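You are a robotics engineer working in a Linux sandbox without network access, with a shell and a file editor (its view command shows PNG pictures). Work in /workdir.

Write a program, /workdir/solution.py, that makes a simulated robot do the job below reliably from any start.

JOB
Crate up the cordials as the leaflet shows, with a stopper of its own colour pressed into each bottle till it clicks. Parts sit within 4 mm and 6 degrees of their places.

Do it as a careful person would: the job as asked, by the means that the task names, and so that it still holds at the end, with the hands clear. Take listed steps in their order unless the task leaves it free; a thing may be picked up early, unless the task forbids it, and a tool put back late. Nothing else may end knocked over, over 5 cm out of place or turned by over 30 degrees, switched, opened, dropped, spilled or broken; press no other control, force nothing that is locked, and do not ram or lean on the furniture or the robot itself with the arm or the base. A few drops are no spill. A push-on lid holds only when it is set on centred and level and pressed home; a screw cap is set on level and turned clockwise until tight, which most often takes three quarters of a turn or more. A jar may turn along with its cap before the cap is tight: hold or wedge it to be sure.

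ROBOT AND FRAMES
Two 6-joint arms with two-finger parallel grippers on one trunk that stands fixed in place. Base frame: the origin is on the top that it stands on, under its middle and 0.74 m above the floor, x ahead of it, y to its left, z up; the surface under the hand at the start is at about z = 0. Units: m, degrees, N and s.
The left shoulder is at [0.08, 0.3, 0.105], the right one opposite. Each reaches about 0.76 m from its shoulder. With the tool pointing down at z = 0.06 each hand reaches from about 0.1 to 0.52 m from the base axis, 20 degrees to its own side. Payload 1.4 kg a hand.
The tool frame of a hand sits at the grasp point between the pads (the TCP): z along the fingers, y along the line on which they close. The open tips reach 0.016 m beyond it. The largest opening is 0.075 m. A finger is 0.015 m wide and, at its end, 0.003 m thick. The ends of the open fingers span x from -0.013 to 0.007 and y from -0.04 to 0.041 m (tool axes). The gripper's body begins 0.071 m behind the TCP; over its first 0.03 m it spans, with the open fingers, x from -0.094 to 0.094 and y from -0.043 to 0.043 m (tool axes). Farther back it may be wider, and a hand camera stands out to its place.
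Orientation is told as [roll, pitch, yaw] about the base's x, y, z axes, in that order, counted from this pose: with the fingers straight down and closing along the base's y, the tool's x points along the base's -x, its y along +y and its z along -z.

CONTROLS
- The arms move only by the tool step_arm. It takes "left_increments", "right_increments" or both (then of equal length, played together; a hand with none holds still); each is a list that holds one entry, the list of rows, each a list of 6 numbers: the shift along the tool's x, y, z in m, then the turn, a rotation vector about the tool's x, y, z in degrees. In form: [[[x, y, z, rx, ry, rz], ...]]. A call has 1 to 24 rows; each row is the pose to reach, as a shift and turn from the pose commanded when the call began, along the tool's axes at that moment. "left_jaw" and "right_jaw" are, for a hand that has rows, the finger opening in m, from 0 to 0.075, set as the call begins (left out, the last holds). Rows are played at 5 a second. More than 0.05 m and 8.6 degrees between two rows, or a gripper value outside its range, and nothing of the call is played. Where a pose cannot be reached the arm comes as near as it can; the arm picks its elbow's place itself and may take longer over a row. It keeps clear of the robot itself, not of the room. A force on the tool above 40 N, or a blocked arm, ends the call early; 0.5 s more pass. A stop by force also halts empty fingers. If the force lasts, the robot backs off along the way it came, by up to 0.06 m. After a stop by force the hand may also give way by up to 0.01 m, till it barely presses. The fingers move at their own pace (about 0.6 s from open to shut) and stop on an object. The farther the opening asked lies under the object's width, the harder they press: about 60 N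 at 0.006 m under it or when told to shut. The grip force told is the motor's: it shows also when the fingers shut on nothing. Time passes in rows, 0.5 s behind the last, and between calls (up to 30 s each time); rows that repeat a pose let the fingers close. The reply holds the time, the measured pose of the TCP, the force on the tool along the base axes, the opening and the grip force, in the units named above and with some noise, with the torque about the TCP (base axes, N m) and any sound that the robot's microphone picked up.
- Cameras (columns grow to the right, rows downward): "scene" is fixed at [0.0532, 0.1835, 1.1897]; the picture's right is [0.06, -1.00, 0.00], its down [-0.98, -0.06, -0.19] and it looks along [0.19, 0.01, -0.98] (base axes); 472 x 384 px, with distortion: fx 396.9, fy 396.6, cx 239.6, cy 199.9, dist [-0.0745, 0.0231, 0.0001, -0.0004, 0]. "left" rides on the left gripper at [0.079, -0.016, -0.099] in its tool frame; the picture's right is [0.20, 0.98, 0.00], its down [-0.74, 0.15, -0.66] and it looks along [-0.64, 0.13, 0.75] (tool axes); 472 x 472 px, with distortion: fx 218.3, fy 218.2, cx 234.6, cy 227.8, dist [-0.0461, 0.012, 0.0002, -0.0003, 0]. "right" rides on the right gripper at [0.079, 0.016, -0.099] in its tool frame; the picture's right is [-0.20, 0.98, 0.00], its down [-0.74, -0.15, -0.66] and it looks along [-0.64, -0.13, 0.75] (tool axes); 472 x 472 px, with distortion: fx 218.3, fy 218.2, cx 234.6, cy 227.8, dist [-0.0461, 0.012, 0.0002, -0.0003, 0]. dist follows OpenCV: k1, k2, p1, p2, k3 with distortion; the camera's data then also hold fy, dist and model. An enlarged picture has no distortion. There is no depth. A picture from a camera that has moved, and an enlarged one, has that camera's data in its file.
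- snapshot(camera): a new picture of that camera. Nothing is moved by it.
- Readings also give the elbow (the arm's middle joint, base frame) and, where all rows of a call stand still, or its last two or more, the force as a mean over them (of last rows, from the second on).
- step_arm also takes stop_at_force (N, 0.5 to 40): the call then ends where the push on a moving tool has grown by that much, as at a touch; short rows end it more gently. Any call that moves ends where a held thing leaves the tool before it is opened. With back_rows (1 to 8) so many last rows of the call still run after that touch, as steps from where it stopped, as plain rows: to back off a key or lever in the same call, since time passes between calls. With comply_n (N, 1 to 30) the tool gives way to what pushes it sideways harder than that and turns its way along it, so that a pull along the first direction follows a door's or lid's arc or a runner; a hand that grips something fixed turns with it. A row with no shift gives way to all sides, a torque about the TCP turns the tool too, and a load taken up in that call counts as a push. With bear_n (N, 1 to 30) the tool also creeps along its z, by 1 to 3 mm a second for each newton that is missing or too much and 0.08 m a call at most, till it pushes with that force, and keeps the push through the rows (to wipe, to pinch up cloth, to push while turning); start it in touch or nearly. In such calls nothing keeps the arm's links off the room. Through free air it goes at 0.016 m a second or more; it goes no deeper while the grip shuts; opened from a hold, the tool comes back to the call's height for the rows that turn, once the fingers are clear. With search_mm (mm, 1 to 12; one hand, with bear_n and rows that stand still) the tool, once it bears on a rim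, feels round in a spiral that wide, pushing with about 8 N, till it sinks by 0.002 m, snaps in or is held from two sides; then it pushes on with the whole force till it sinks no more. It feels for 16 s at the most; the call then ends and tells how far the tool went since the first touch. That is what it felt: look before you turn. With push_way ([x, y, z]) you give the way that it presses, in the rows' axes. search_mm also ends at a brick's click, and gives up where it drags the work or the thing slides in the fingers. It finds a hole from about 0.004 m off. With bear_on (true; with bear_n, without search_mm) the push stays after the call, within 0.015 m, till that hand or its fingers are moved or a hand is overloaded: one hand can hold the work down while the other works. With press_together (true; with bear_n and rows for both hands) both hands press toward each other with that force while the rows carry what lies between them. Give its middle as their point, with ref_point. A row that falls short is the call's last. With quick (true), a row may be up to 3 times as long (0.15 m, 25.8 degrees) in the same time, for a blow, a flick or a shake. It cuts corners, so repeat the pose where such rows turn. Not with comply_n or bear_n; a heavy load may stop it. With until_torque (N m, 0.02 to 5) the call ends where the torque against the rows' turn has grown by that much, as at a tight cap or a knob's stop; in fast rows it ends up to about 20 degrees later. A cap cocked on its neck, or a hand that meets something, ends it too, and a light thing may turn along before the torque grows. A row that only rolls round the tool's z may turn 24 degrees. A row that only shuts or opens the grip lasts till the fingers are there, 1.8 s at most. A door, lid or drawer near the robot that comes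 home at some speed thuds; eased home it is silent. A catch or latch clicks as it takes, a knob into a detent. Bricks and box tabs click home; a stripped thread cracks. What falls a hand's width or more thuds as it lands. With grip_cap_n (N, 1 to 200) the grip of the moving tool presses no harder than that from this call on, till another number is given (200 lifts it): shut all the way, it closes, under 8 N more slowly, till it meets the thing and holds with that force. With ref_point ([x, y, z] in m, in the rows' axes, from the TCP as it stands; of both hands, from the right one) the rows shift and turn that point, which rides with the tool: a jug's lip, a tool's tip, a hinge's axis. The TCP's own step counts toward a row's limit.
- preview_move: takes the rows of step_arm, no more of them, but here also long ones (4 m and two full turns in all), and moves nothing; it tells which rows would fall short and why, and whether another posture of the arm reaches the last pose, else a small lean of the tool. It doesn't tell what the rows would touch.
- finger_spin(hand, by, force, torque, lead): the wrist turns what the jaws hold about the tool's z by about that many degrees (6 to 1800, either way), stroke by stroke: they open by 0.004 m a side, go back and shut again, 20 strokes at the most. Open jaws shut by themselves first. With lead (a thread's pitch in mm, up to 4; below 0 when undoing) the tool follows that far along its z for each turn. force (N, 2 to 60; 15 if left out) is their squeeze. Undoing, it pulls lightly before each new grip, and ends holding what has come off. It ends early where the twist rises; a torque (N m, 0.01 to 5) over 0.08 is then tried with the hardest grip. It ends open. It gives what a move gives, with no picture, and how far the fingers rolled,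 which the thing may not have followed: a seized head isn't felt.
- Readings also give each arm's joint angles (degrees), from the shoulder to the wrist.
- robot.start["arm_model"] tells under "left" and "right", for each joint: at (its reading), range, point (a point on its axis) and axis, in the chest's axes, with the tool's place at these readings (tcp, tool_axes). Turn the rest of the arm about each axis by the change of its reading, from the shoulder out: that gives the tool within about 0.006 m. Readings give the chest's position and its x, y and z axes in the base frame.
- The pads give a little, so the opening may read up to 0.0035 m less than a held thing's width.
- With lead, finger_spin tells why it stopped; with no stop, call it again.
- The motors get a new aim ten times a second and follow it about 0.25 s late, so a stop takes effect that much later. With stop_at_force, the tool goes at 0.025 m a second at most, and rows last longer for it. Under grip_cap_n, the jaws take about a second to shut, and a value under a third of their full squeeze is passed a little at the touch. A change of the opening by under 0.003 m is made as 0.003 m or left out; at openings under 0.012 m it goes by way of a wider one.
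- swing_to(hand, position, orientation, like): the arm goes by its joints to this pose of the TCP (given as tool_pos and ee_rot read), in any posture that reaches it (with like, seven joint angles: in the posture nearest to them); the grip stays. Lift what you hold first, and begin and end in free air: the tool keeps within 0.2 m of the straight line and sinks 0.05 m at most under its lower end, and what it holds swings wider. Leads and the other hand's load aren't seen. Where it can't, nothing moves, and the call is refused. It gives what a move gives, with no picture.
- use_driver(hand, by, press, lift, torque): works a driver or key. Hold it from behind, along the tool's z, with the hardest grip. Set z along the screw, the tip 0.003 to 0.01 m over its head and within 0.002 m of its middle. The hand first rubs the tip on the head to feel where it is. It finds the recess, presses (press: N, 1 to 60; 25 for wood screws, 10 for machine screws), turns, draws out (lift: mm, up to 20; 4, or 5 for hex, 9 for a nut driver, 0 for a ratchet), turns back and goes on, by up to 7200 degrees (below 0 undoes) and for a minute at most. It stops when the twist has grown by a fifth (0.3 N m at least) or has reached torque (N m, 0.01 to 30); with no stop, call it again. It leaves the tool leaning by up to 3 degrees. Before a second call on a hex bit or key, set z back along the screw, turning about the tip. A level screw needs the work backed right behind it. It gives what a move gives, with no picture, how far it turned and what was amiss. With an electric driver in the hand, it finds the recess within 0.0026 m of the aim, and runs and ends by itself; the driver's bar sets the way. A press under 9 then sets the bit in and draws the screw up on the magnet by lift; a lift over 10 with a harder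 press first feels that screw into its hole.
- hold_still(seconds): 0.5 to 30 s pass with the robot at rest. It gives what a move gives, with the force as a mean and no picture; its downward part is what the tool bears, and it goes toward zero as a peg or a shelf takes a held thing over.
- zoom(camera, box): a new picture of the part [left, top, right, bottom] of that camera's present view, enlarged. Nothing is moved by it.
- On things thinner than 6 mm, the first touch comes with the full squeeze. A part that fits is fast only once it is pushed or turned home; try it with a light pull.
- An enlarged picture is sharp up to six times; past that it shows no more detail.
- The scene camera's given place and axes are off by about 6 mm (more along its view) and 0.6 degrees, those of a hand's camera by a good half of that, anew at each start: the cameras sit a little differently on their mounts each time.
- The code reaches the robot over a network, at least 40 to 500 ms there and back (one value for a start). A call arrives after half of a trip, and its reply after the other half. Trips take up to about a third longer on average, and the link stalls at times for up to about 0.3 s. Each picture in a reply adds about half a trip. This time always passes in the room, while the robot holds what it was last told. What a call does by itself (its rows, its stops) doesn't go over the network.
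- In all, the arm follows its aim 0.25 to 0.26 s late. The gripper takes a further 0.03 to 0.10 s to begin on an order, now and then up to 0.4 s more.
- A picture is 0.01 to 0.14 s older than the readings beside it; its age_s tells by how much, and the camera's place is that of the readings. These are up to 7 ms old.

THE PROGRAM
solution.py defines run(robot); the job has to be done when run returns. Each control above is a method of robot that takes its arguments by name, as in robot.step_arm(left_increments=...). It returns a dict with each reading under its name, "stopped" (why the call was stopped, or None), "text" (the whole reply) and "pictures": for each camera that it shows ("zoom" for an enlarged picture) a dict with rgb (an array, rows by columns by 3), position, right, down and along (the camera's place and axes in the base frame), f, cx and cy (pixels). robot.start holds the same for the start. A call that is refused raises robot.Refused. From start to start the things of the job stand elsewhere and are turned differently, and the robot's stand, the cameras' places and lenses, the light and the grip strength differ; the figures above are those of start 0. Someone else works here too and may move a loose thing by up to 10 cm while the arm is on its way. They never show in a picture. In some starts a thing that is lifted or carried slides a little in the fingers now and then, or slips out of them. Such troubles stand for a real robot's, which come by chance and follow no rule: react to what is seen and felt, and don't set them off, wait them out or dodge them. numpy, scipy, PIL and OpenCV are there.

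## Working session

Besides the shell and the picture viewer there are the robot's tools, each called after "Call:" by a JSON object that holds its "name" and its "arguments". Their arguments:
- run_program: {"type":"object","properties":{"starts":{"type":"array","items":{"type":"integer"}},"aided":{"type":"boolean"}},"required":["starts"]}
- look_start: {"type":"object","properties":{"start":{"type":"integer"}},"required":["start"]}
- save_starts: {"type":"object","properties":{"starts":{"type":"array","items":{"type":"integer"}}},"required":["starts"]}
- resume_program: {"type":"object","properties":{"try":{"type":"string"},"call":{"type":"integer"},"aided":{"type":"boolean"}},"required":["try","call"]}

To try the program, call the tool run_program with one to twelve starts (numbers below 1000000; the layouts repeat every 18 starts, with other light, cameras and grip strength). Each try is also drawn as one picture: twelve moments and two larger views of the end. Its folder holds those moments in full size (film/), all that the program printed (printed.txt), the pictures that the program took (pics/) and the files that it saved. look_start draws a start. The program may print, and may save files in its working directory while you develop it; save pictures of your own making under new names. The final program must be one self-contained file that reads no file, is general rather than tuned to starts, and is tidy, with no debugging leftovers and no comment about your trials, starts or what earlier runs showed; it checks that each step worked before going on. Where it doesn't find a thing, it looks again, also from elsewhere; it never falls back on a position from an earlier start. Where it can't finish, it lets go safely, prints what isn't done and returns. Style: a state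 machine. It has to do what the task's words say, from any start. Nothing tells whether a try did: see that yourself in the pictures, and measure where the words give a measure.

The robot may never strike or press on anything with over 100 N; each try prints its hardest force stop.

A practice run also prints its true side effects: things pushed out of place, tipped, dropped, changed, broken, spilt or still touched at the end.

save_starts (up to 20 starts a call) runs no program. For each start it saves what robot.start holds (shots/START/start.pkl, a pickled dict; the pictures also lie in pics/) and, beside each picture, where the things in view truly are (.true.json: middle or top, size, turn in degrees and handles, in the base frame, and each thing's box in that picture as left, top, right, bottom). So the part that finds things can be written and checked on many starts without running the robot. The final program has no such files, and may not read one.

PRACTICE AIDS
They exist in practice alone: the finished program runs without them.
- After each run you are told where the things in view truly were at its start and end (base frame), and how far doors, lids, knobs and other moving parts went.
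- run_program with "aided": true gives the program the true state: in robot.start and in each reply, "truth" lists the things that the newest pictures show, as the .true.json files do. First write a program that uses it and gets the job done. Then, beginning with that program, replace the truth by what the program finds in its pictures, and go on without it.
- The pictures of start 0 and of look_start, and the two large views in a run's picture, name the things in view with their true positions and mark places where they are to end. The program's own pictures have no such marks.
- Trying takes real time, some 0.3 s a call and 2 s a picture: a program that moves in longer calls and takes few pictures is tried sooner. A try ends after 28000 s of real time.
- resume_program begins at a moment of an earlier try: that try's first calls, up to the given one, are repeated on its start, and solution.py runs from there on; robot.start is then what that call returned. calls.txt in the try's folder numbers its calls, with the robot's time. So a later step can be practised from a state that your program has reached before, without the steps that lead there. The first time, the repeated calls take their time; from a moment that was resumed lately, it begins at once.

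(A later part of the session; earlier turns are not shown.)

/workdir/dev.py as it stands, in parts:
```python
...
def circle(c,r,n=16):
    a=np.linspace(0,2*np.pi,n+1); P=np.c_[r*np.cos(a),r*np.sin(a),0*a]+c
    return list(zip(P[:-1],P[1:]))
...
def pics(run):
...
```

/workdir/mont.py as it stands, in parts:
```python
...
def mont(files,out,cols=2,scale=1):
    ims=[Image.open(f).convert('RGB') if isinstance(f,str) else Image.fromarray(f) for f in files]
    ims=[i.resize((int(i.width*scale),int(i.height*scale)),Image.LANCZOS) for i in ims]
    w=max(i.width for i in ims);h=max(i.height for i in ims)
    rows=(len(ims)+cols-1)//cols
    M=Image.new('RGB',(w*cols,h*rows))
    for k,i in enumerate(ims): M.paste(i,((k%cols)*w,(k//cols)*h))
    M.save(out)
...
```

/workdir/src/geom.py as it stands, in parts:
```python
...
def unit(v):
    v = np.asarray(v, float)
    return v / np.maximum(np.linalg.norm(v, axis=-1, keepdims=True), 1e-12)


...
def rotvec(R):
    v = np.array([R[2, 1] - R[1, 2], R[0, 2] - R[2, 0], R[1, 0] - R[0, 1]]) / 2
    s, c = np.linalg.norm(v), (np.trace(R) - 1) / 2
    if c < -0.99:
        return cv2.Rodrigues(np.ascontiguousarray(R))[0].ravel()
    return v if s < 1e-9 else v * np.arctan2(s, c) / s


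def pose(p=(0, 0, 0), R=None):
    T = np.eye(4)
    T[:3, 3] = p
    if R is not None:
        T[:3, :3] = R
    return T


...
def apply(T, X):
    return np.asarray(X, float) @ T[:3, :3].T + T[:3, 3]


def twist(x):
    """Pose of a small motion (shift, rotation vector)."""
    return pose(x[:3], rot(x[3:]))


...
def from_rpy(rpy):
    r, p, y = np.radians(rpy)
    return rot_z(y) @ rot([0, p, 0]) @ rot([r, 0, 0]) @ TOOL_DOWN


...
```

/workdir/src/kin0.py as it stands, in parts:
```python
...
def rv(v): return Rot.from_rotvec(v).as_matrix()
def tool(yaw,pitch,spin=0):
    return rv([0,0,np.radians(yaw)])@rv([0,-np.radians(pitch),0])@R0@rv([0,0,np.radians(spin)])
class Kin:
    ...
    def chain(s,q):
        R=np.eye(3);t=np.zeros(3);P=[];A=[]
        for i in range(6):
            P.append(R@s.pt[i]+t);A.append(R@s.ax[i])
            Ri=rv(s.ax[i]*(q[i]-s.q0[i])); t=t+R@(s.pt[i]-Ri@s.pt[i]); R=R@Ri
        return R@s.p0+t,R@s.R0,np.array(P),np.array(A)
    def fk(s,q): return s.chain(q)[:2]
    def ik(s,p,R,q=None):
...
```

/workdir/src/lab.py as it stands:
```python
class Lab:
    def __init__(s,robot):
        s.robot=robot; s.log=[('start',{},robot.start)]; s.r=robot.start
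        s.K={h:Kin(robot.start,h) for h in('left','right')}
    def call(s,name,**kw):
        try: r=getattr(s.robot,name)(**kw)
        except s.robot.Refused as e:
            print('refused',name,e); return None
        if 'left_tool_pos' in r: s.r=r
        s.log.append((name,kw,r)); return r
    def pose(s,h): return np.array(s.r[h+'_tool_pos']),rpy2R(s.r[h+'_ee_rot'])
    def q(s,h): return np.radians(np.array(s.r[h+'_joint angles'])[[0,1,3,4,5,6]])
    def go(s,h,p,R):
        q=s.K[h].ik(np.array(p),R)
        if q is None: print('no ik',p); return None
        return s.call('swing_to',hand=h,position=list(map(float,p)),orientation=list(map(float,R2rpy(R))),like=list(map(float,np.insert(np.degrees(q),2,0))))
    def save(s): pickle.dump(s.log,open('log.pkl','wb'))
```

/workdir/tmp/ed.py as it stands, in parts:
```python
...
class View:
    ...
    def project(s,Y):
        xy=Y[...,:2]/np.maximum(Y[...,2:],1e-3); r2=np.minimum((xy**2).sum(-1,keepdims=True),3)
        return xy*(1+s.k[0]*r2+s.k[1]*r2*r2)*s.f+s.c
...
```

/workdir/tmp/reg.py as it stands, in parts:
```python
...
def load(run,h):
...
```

View /workdir/tmp/a.png

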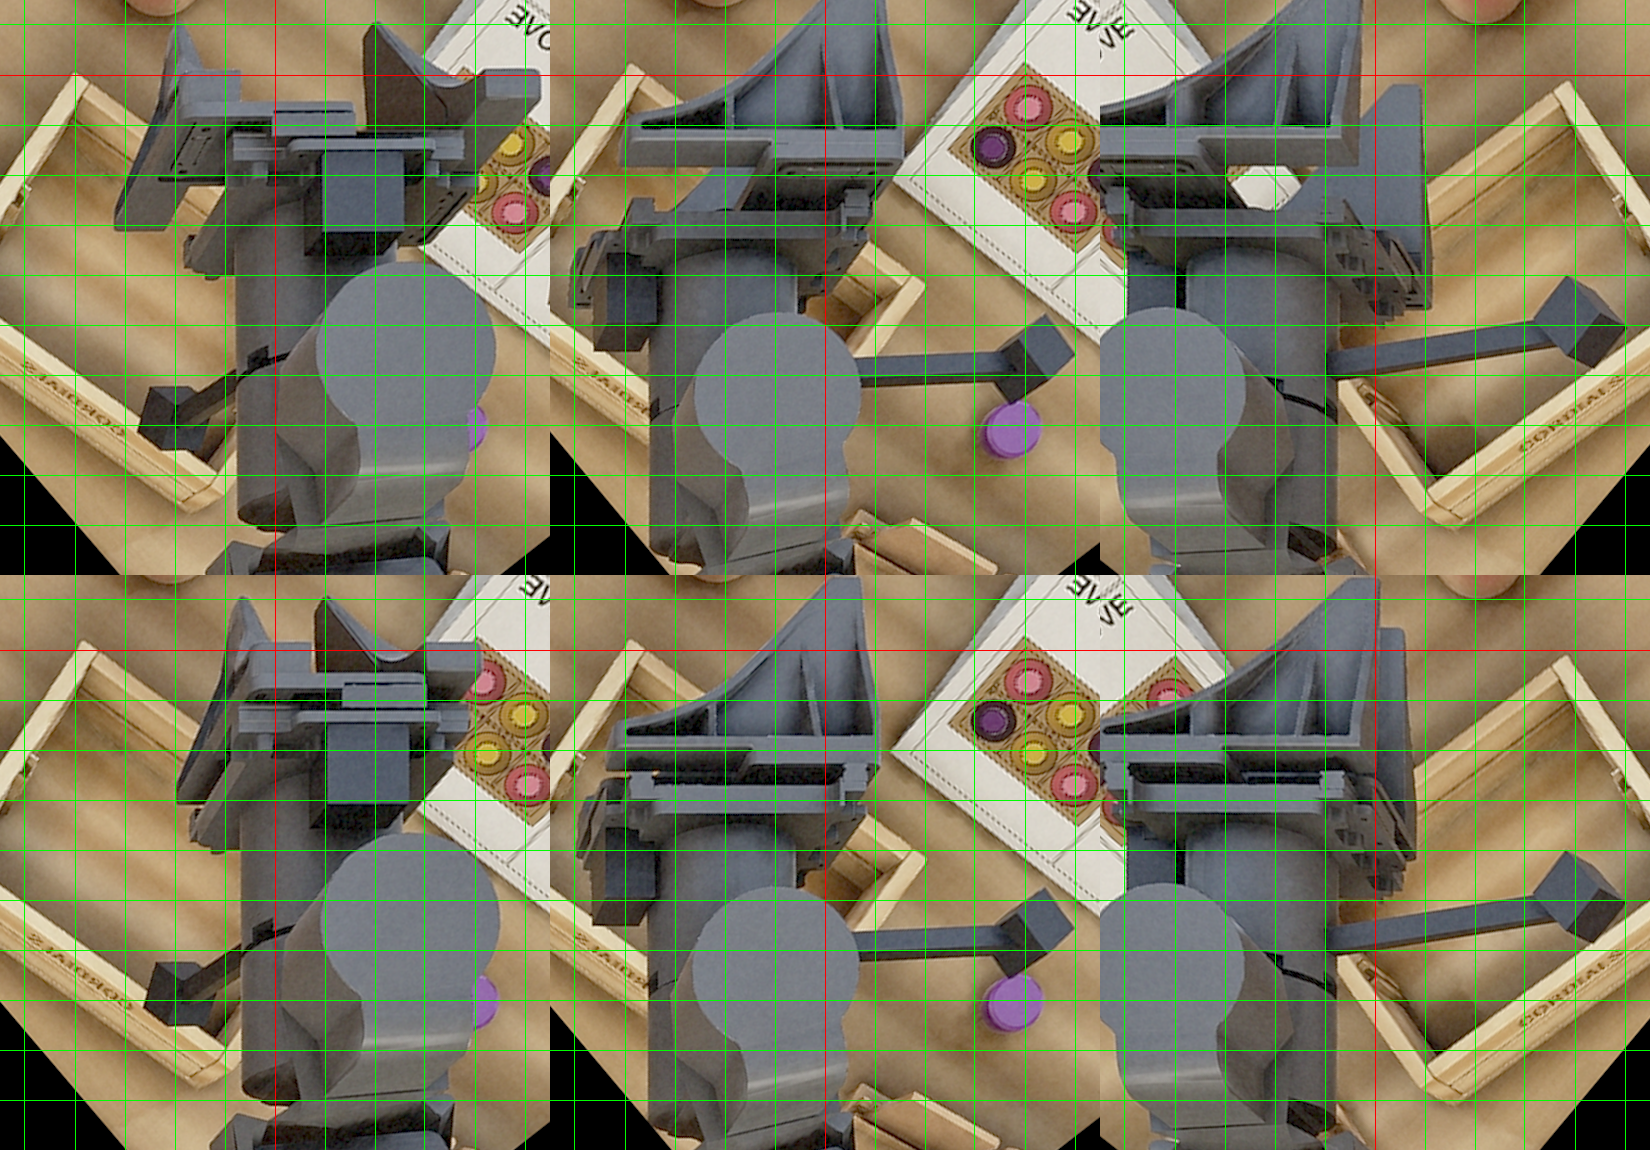

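```bash
cd /workdir; cat > tmp/e5.py <<'E'
def zoom_at(L,cam,p,X,half):
    R=np.array([p['right'],p['down'],p['along']]).T
    Y=(np.array(X)-p['position'])@R; r2=(Y[0]**2+Y[1]**2)/Y[2]**2; d=1+p['dist'][0]*r2+p['dist'][1]*r2*r2
    u,v=p['f']*Y[0]/Y[2]*d+p['cx'],p['f']*Y[1]/Y[2]*d+p['cy']; h=p['f']*half/Y[2]
    H,W=p['rgb'].shape[:2]
    return L.call('zoom',camera=cam,box=[int(max(0,u-h)),int(max(0,v-h)),int(min(W,u+h)),int(min(H,v+h))])
def run(robot):
    L=Lab(robot); sc=robot.start['pictures']['scene']
    for h,sg in(('left',1),('right',-1)):
        L.call('step_arm',**{h+'_increments':[[[0,0,-0.025,0,0,0]]]})
    h='left';K=L.K[h]
    L.go(h,[0.3,0.3,0.24],tool(0,30))
    if robot.start['pictures']['scene']['position'][1]<0.1:
      p=np.array([0.45,0.02,0.32]);d=sc['position']-p;d/=np.linalg.norm(d)
      z=np.array([np.cos(-.7),np.sin(-.7),0]);z[2]=-(z@d)/d[2];z/=np.linalg.norm(z);x=-d
      for sp in (0,90,-90):
        R=np.c_[x,np.cross(z,x),z]@rv([0,0,np.radians(sp)])
        L.go(h,p,R); zoom_at(L,'scene',sc,p+R@[0,0,-0.07],0.13);zoom_at(L,'scene',sc,p+R@[0,0,-0.17],0.2)
    rng=np.random.default_rng(0);out=[]
    for p,R in (([0.36,0.1,0.2],tool(-30,25)),([0.45,0.0,0.24],tool(-40,45))):
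        L.go(h,p,R);q=K.ik(np.array(p),R)
        out.append(('swing',q.copy(),L.r))
        for i in range(45):
            if i%3==0: sg=rng.choice([-1,1],6)
            dq=sg*np.radians(rng.choice([.1,.25,.5,1.],6))*[1,1,1,2,2,2]*.7
            p0,R0_=K.fk(q);q=q+dq;p1,R1=K.fk(q)
            if i<35: L.call('step_arm',left_increments=[[list(R0_.T@(p1-p0))+list(Rot.from_matrix(R0_.T@R1).as_rotvec(degrees=True))]])
            else: L.go(h,p1,R1)
            out.append(('step' if i<35 else 'swing',q.copy(),L.r))
            if i%9==8:
                L.call('hold_still',seconds=2);out.append(('hold',q.copy(),L.r))
    pickle.dump(out,open('out.pkl','wb'))
    L.save()
E
cat src/kin0.py src/lab.py tmp/e5.py > solution.py
```

```text
(no output)
```

Call:
{"name": "run_program", "arguments": {"starts": [21,14], "aided": true}}

```text
start 21: the program ran to its end; ended at 112 s after 114 calls; force stops 0; side effects: none; picture: runs/007_start21/film.png
truly, at the start (base frame, m): cordial crate middle [0.401, 0.018, 0.037], turned -92.0 degrees; long divider middle [0.379, 0.263, 0.055], turned -99.0 degrees; short divider middle [0.28, 0.278, 0.055], turned -99.0 degrees; short divider middle [0.329, 0.271, 0.055], turned -99.0 degrees; plum cordial bottle middle [0.246, -0.396, 0.083], turned 153.0 degrees; apple cordial bottle middle [0.548, -0.347, 0.083], turned -73.0 degrees; rhubarb cordial bottle middle [0.334, -0.351, 0.083], turned -154.0 degrees; rhubarb cordial bottle middle [0.561, -0.081, 0.083], turned -121.0 degrees; apple cordial bottle middle [0.111, -0.151, 0.083], turned 9.0 degrees; plum cordial bottle middle [0.621, -0.218, 0.083], turned 95.0 degrees; purple stopper middle [0.186, 0.221, 0.015], turned -78.0 degrees; yellow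 stopper middle [0.203, 0.017, 0.015], turned 98.0 degrees; pink stopper middle [0.424, -0.195, 0.015], turned -91.0 degrees; pink stopper middle [0.331, -0.257, 0.015], turned 17.0 degrees; yellow stopper middle [0.151, 0.053, 0.015], turned -19.0 degrees; purple stopper middle [0.459, 0.205, 0.015], turned 99.0 degrees
truly, at the end (base frame, m): cordial crate middle [0.401, 0.018, 0.037], turned -92.0 degrees; long divider middle [0.379, 0.263, 0.055], turned -99.0 degrees; short divider middle [0.28, 0.278, 0.055], turned -99.0 degrees; short divider middle [0.329, 0.271, 0.055], turned -99.0 degrees; plum cordial bottle middle [0.246, -0.396, 0.083], turned 153.0 degrees; apple cordial bottle middle [0.548, -0.347, 0.083], turned -73.0 degrees; rhubarb cordial bottle middle [0.334, -0.351, 0.083], turned -154.0 degrees; rhubarb cordial bottle middle [0.561, -0.081, 0.083], turned -121.0 degrees; apple cordial bottle middle [0.111, -0.151, 0.083], turned 9.0 degrees; plum cordial bottle middle [0.621, -0.218, 0.083], turned 95.0 degrees; purple stopper middle [0.186, 0.221, 0.015], turned -78.0 degrees; yellow stopper middle [0.203, 0.017, 0.015], turned 98.0 degrees; pink stopper middle [0.424, -0.195, 0.015], turned -91.0 degrees; pink stopper middle [0.331, -0.257, 0.015], turned 17.0 degrees; yellow stopper middle [0.151, 0.053, 0.015], turned -19.0 degrees; purple stopper middle [0.459, 0.205, 0.015], turned 99.0 degrees
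refused swing_to it found no way there; nothing moved
refused swing_to it found no way there; nothing moved
refused swing_to it found no way there; nothing moved

start 14: the program ran to its end; ended at 109 s after 105 calls; force stops 0; side effects: none; picture: runs/007_start14/film.png
truly, at the start (base frame, m): cordial crate middle [0.405, 0.014, 0.037], turned -92.0 degrees; long divider middle [0.44, 0.246, 0.055], turned -89.0 degrees; short divider middle [0.34, 0.245, 0.055], turned -89.0 degrees; short divider middle [0.387, 0.246, 0.055], turned -89.0 degrees; plum cordial bottle middle [0.177, -0.204, 0.083], turned -68.0 degrees; apple cordial bottle middle [0.375, -0.356, 0.083], turned 107.0 degrees; rhubarb cordial bottle middle [0.338, -0.185, 0.083], turned -89.0 degrees; rhubarb cordial bottle middle [0.24, -0.395, 0.083], turned 51.0 degrees; apple cordial bottle middle [0.142, -0.092, 0.083], turned -77.0 degrees; plum cordial bottle middle [0.552, -0.075, 0.083], turned 117.0 degrees; purple stopper middle [0.155, 0.086, 0.015], turned -143.0 degrees; yellow stopper middle [0.547, 0.023, 0.015], turned 52.0 degrees; pink stopper middle [0.23, 0.248, 0.015], turned -120.0 degrees; pink stopper middle [0.549, -0.168, 0.015], turned 145.0 degrees; yellow stopper middle [0.294, 0.067, 0.015], turned 106.0 degrees; purple stopper middle [0.277, 0.152, 0.013], turned 87.0 degrees
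truly, at the end (base frame, m): cordial crate middle [0.405, 0.014, 0.037], turned -92.0 degrees; long divider middle [0.44, 0.246, 0.055], turned -89.0 degrees; short divider middle [0.34, 0.245, 0.055], turned -89.0 degrees; short divider middle [0.387, 0.246, 0.055], turned -89.0 degrees; plum cordial bottle middle [0.177, -0.204, 0.083], turned -68.0 degrees; apple cordial bottle middle [0.375, -0.356, 0.083], turned 107.0 degrees; rhubarb cordial bottle middle [0.338, -0.185, 0.083], turned -89.0 degrees; rhubarb cordial bottle middle [0.24, -0.395, 0.083], turned 51.0 degrees; apple cordial bottle middle [0.142, -0.092, 0.083], turned -77.0 degrees; plum cordial bottle middle [0.552, -0.075, 0.083], turned 117.0 degrees; purple stopper middle [0.155, 0.086, 0.015], turned -143.0 degrees; yellow stopper middle [0.547, 0.023, 0.015], turned 52.0 degrees; pink stopper middle [0.549, -0.168, 0.015], turned 145.0 degrees; yellow stopper middle [0.294, 0.067, 0.015], turned 106.0 degrees; stopper block middle [0.239, 0.016, 0.009], turned -88.0 degrees; divider rack middle [0.39, 0.246, 0.013], turned -89.0 degrees
```

```bash
cd /workdir; cat > tmp/t.py <<'E'
import sys;sys.path.insert(0,'tmp')
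from reg import *
log,P=pics('007_start21');K=Kin(log[0][2],'left');K.lim*=2
ims=[]
for i,p in enumerate(P):
    if i in(5,): continue
    v=View(p);r=p['r'];q=np.radians(np.array(r['left_joint angles'])[[0,1,3,4,5,6]])
    b=pose([.06,.3,0]);T=b@twist([-.0035,-.004,0,-.3*DEG,-.7*DEG,0])@inv(b)@pose(*K.fk(q+np.radians([1.05,.45,-.3,-.3,4.07,1.36])))
    C=v.given@twist([0,0,0,0,0,0]); 
    sp=(0,90,-90)[i//2];k=1+i%2*.8
    a=np.arange(-.11,.11,1/2500)*k;z=np.arange(.04,-.18,-1/2500)*k;A,Z=np.meshgrid(a,z)
    X=np.stack([A,0*A,Z],-1) if sp else np.stack([0*A,A,Z],-1)
    im=cv2.remap(v.rgb,v.project(apply(inv(C)@T,X)).astype(np.float32),None,cv2.INTER_CUBIC)
    im=(255*(im/255.)**.55).astype(np.uint8)
    for j in range(-40,41,2):
        c=(0,255,0) if j else (255,0,0)
        if a[0]<j*.01<a[-1]: im[::3,np.searchsorted(a,j*.01)]=c
        if z[0]>j*.01>z[-1]: im[np.searchsorted(-z,-j*.01),::3]=c
    print(sp,T[:3,:3].T@unit(C[:3,3]-T[:3,3]))
    ims.append(im)
mont([ims[i] for i in(0,2,4,1,3)],'tmp/a.png',3)
def qm(K,r):
    q=np.radians(np.array(r['left_joint angles'])[[0,1,3,4,5,6]]);p,R,Pt,A=K.chain(q)
    J=np.r_[np.cross(A,p-Pt).T/5e-5,A.T/(.04*DEG),np.eye(6)/(.03*DEG)];e=np.r_[(r['left_tool_pos']-p)/5e-5,rotvec(from_rpy(r['left_ee_rot'])@R.T)/(.04*DEG),np.zeros(6)]
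    return q+np.linalg.lstsq(J,e,rcond=None)[0]
im=np.full((600,1800,3),255,np.uint8)
for k,run in enumerate(('21','14')):
    log,P=pics('007_start'+run);K=Kin(log[0][2],'left')
    out=pickle.load(open(f'runs/007_start{run}/out.pkl','rb'));pm=None
    for kind,qc,r in out:
        m=qm(K,r)
        if pm is not None and np.abs(m-pm).max()<.1:
            for j in range(6):
                x=(qc-pm)[j]/DEG;y=(qc-m)[j]/DEG;s=[120,120,120,60,60,60][j]
                cv2.circle(im,(int(150+300*j+x*s),int(150+300*k-y*2*s)),2,dict(step=(0,0,0),swing=(255,0,0),hold=(0,160,0))[kind],-1)
        pm=m
    for j in range(6):
        im[300*k:300*k+300,150+300*j]=128;im[300*k:300*k+300,300*j]=0
        for d in range(-2,3): im[150+300*k+d*60,::4]=128
mont([im],'tmp/b.png',1)
E
./py tmp/t.py
```

```text
0 [-0.2419 -0.2996 -0.9229]
0 [-0.2419 -0.2996 -0.9229]
90 [-0.2419 -0.2996 -0.9229]
90 [-0.2419 -0.2996 -0.9229]
-90 [-0.2419 -0.2996 -0.9229]
```

View /workdir/tmp/a.png

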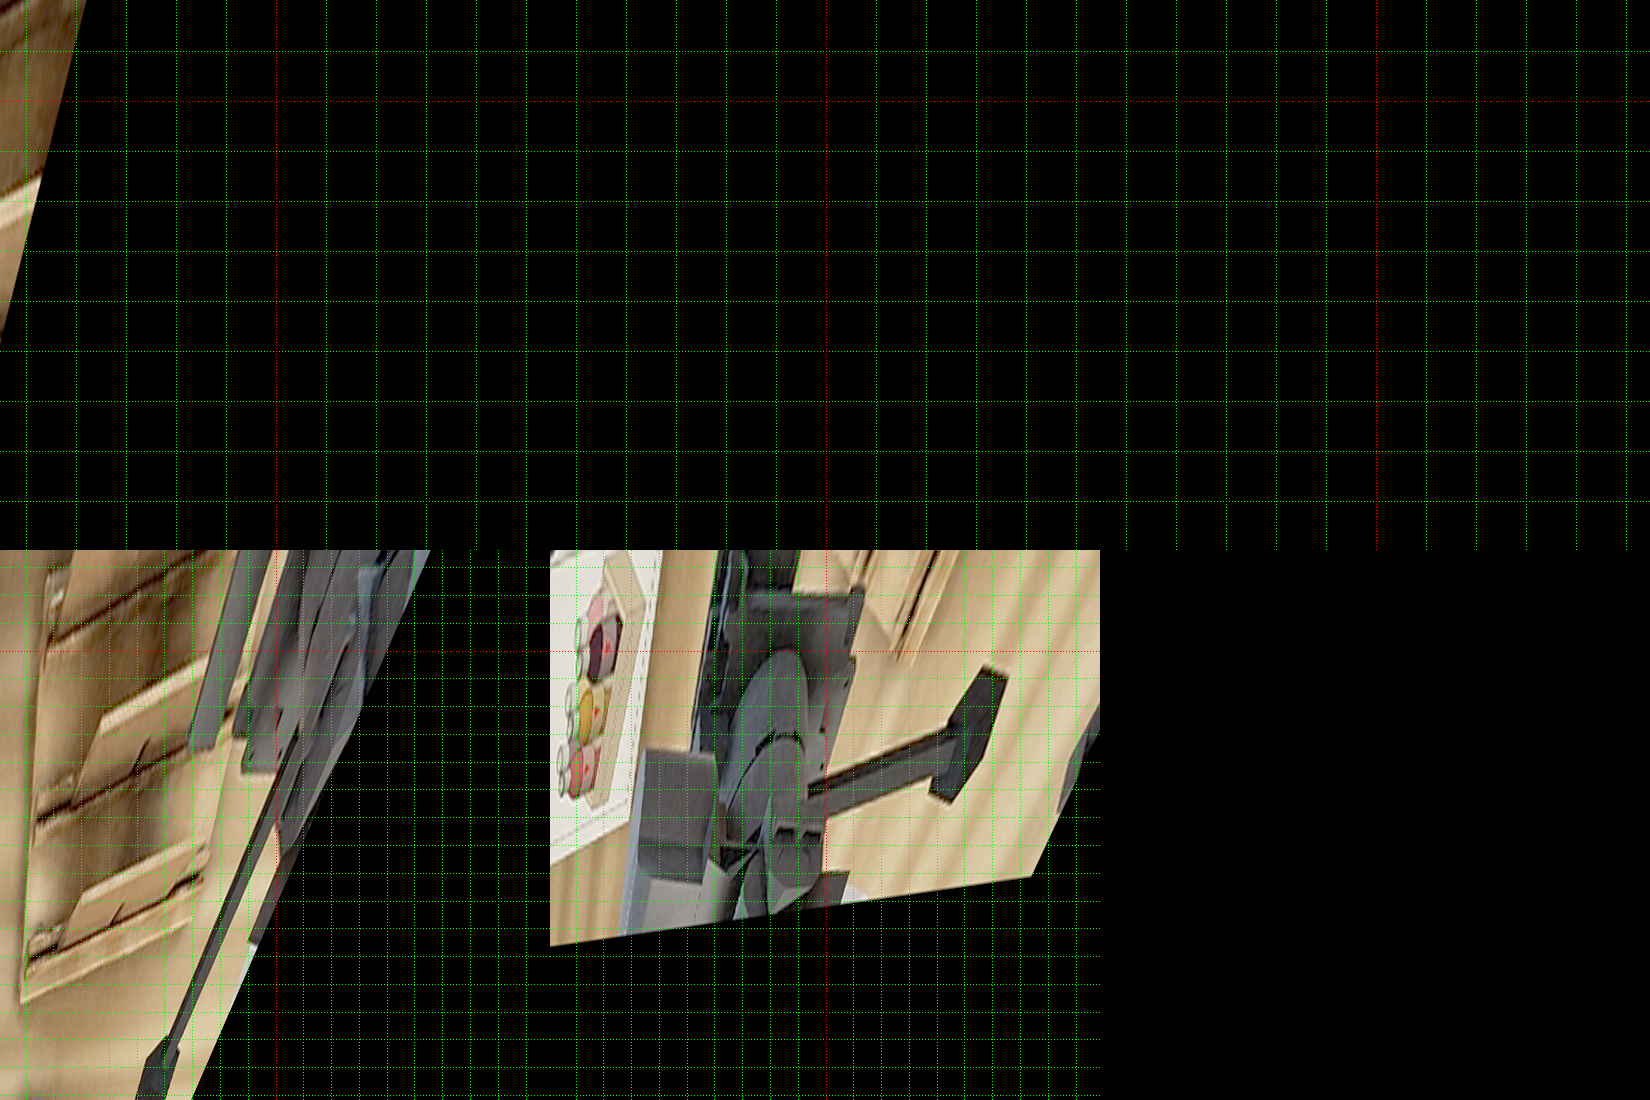

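View /workdir/tmp/b.png

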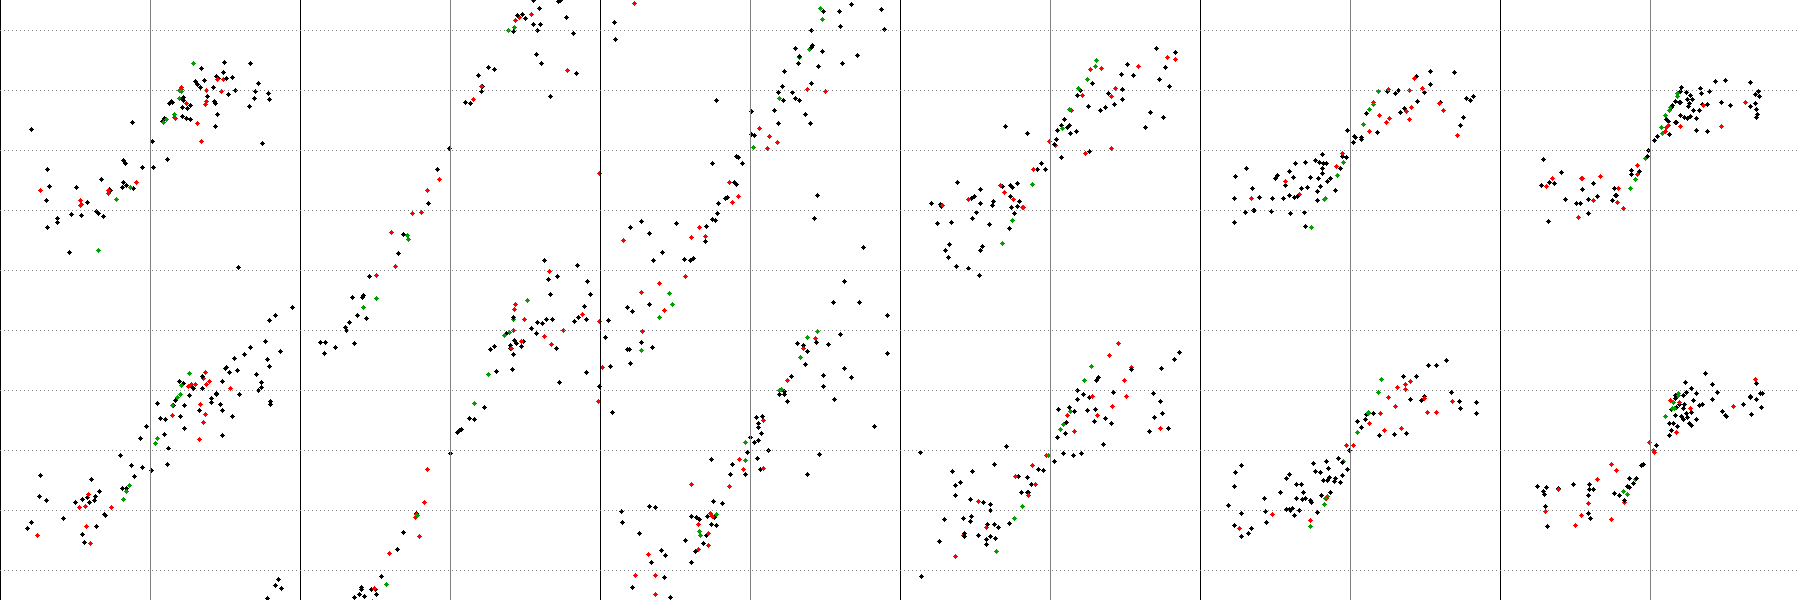

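```bash
cd /workdir; cat > tmp/t.py <<'E'
import sys;sys.path.insert(0,'tmp')
from reg import *
def qm(K,r):
    q=np.radians(np.array(r['left_joint angles'])[[0,1,3,4,5,6]]);p,R,Pt,A=K.chain(q)
    J=np.r_[np.cross(A,p-Pt).T/5e-5,A.T/(.04*DEG),np.eye(6)/(.03*DEG)];e=np.r_[(r['left_tool_pos']-p)/5e-5,rotvec(from_rpy(r['left_ee_rot'])@R.T)/(.04*DEG),np.zeros(6)]
    return q+np.linalg.lstsq(J,e,rcond=None)[0]
for k,run in enumerate(('21','14')):
    log,P=pics('007_start'+run);K=Kin(log[0][2],'left')
    out=pickle.load(open(f'runs/007_start{run}/out.pkl','rb'));L=[];Tq=[];pm=None
    for n,(kind,qc,r) in enumerate(out):
        m=qm(K,r);p,R,Pt,A=K.chain(m);J=np.r_[np.cross(A,p-Pt).T,A.T]
        L.append(qc-m);Tq.append(J.T@np.r_[r['left_ft_force'],r['left_wrist_torque']])
        if k==0 and n<22 and pm is not None: print(kind[:2],((qc-pc)/DEG).round(2),((m-pm)/DEG).round(2),((qc-m)/DEG).round(2))
        pm=m;pc=qc
    L=np.array(L);Tq=np.array(Tq)
    for j in range(6):
        a,b=np.polyfit(L[:,j],Tq[:,j],1);print(j,round(a,1),round(b,2),np.std(Tq[:,j]-a*L[:,j]).round(2),Tq[:,j].std().round(2),end=' | ')
    print()
    X=np.c_[L,np.ones(len(L))];print(np.linalg.lstsq(X,Tq,rcond=None)[0].T.round(1))
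E
./py tmp/t.py
```

```text
st [ 0.07  0.07  0.07 -1.4  -0.7  -1.4 ] [ 0.21  0.33 -0.49 -1.04 -0.39 -0.49] [ 0.13  0.4  -0.35 -0.6  -0.31 -0.53]
st [ 0.35  0.35  0.7  -0.7  -0.7  -0.7 ] [ 0.26  0.03  0.11 -0.9  -0.63 -0.79] [ 0.22  0.71  0.24 -0.4  -0.38 -0.44]
st [ 0.35  0.7   0.18 -1.4  -0.7  -0.14] [ 0.27  0.73  0.21 -1.33 -0.79 -0.21] [ 0.3   0.68  0.21 -0.47 -0.29 -0.38]
st [-0.7   0.07  0.07 -1.4   0.14  0.7 ] [-0.28  0.23  0.07 -1.26  0.    0.2 ] [-0.12  0.52  0.21 -0.62 -0.16  0.13]
st [-0.07  0.18  0.18 -0.35  0.35  0.14] [-0.04  0.08  0.16 -0.5   0.09  0.01] [-0.15  0.62  0.22 -0.46  0.1   0.25]
st [-0.07  0.07  0.07 -0.7   0.7   0.7 ] [-0.08  0.17 -0.04 -0.32  0.31  0.8 ] [-0.14  0.52  0.33 -0.84  0.5   0.15]
st [-0.7   0.7   0.18 -0.7  -1.4   0.7 ] [-0.69  0.37  0.39 -1.27 -0.79  0.38] [-0.15  0.85  0.11 -0.27 -0.11  0.47]
st [-0.7   0.35  0.35 -0.35 -1.4   0.14] [-0.53  0.52  0.31 -0.3  -1.11  0.13] [-0.32  0.68  0.15 -0.32 -0.4   0.48]
st [-0.35  0.35  0.7  -0.7  -0.35  0.35] [-0.25  0.54  0.24 -0.4  -0.1   0.51] [-0.43  0.49  0.61 -0.62 -0.64  0.33]
ho [0. 0. 0. 0. 0. 0.] [-0.01 -0.01  0.06 -0.03  0.   -0.  ] [-0.42  0.5   0.55 -0.59 -0.64  0.33]
st [-0.35 -0.18  0.35  0.7  -0.35  0.35] [-0.47 -0.02  0.5   0.03 -0.46  0.4 ] [-0.3   0.34  0.4   0.09 -0.53  0.28]
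st [-0.35 -0.35  0.35  0.35 -1.4   0.35] [-0.38 -0.01  0.17  0.29 -1.33  0.37] [-0.27  0.01  0.58  0.15 -0.6   0.26]
st [-0.18 -0.7   0.18  0.14 -0.7   0.7 ] [-0.19  0.01  0.24  0.1  -0.79  0.59] [-0.25 -0.7   0.52  0.19 -0.52  0.38]
st [-0.18 -0.07 -0.7   1.4  -0.14  0.14] [-0.17 -0.08  0.01  1.4  -0.42  0.23] [-0.26 -0.69 -0.2   0.19 -0.23  0.28]
st [-0.35 -0.18 -0.35  0.14 -1.4   0.35] [-0.46 -0.11 -0.09  0.12 -1.31  0.27] [-0.16 -0.75 -0.45  0.2  -0.32  0.36]
st [-0.7  -0.7  -0.35  0.14 -1.4   0.14] [-0.78 -0.76 -0.34  0.21 -1.57  0.1 ] [-0.08 -0.69 -0.46  0.14 -0.15  0.4 ]
st [ 0.35 -0.35  0.7  -0.35  1.4  -0.7 ] [ 0.13 -0.24 -0.   -0.05  0.76 -0.1 ] [ 0.14 -0.8   0.24 -0.16  0.48 -0.2 ]
st [ 0.7  -0.07  0.7  -1.4   0.14 -0.35] [ 0.48 -0.13  0.19 -0.6   0.13 -0.18] [ 0.36 -0.74  0.75 -0.97  0.49 -0.38]
st [ 0.35 -0.07  0.35 -0.7   1.4  -1.4 ] [ 0.46 -0.2   0.51 -0.88  1.62 -1.7 ] [ 0.25 -0.61  0.59 -0.79  0.27 -0.08]
ho [0. 0. 0. 0. 0. 0.] [ 0.    0.01 -0.   -0.01 -0.03 -0.  ] [ 0.25 -0.62  0.59 -0.78  0.3  -0.07]
st [-0.07 -0.18 -0.7   0.7  -0.35 -1.4 ] [-0.03  0.01 -0.08  0.08 -0.21 -1.29] [ 0.2  -0.81 -0.03 -0.16  0.16 -0.19]
0 -47.5 -0.0 0.26 0.31 | 1 -8.4 0.24 0.74 0.74 | 2 -88.3 0.24 1.01 1.23 | 3 -10.9 0.33 0.92 0.93 | 4 -2.6 0.03 0.11 0.11 | 5 -5.6 -0.01 0.04 0.06 | 
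[[ -54.4    1.6    0.9    7.7    9.9   -2.5    0. ]
 [  16.5  -19.7  -65.9  -18.8  -10.5   -6.7    0.1]
 [  18.8    4.  -100.4  -33.1   -3.8   -3.7    0.2]
 [  11.4   20.1  -64.9  -28.8   -2.4    2.3    0.1]
 [  20.4   -1.5   -1.9   -2.5   -6.9    1.4   -0. ]
 [  -5.4   -0.     1.     0.6    1.4   -6.2    0. ]]
0 -47.4 -0.04 0.28 0.34 | 1 -6.2 0.13 0.73 0.74 | 2 -79.8 0.14 1.11 1.23 | 3 -41.3 0.12 0.85 0.91 | 4 -1.0 0.04 0.13 0.13 | 5 -5.7 -0.01 0.05 0.06 | 
[[ -46.8   -5.7    0.3    6.1    0.3   -4.4   -0. ]
 [ -12.8  -15.2  -66.7  -35.3   -9.1   -4.3    0.1]
 [ -17.1   10.9 -101.8  -63.3  -16.1   -7.1    0.1]
 [ -13.1   20.8  -64.2  -50.8  -13.1   -2.8    0. ]
 [  17.6    1.4   -2.2   -2.6   -4.1    1.6    0. ]
 [  -2.9   -1.     1.2    0.5    0.1   -6.4   -0. ]]
```

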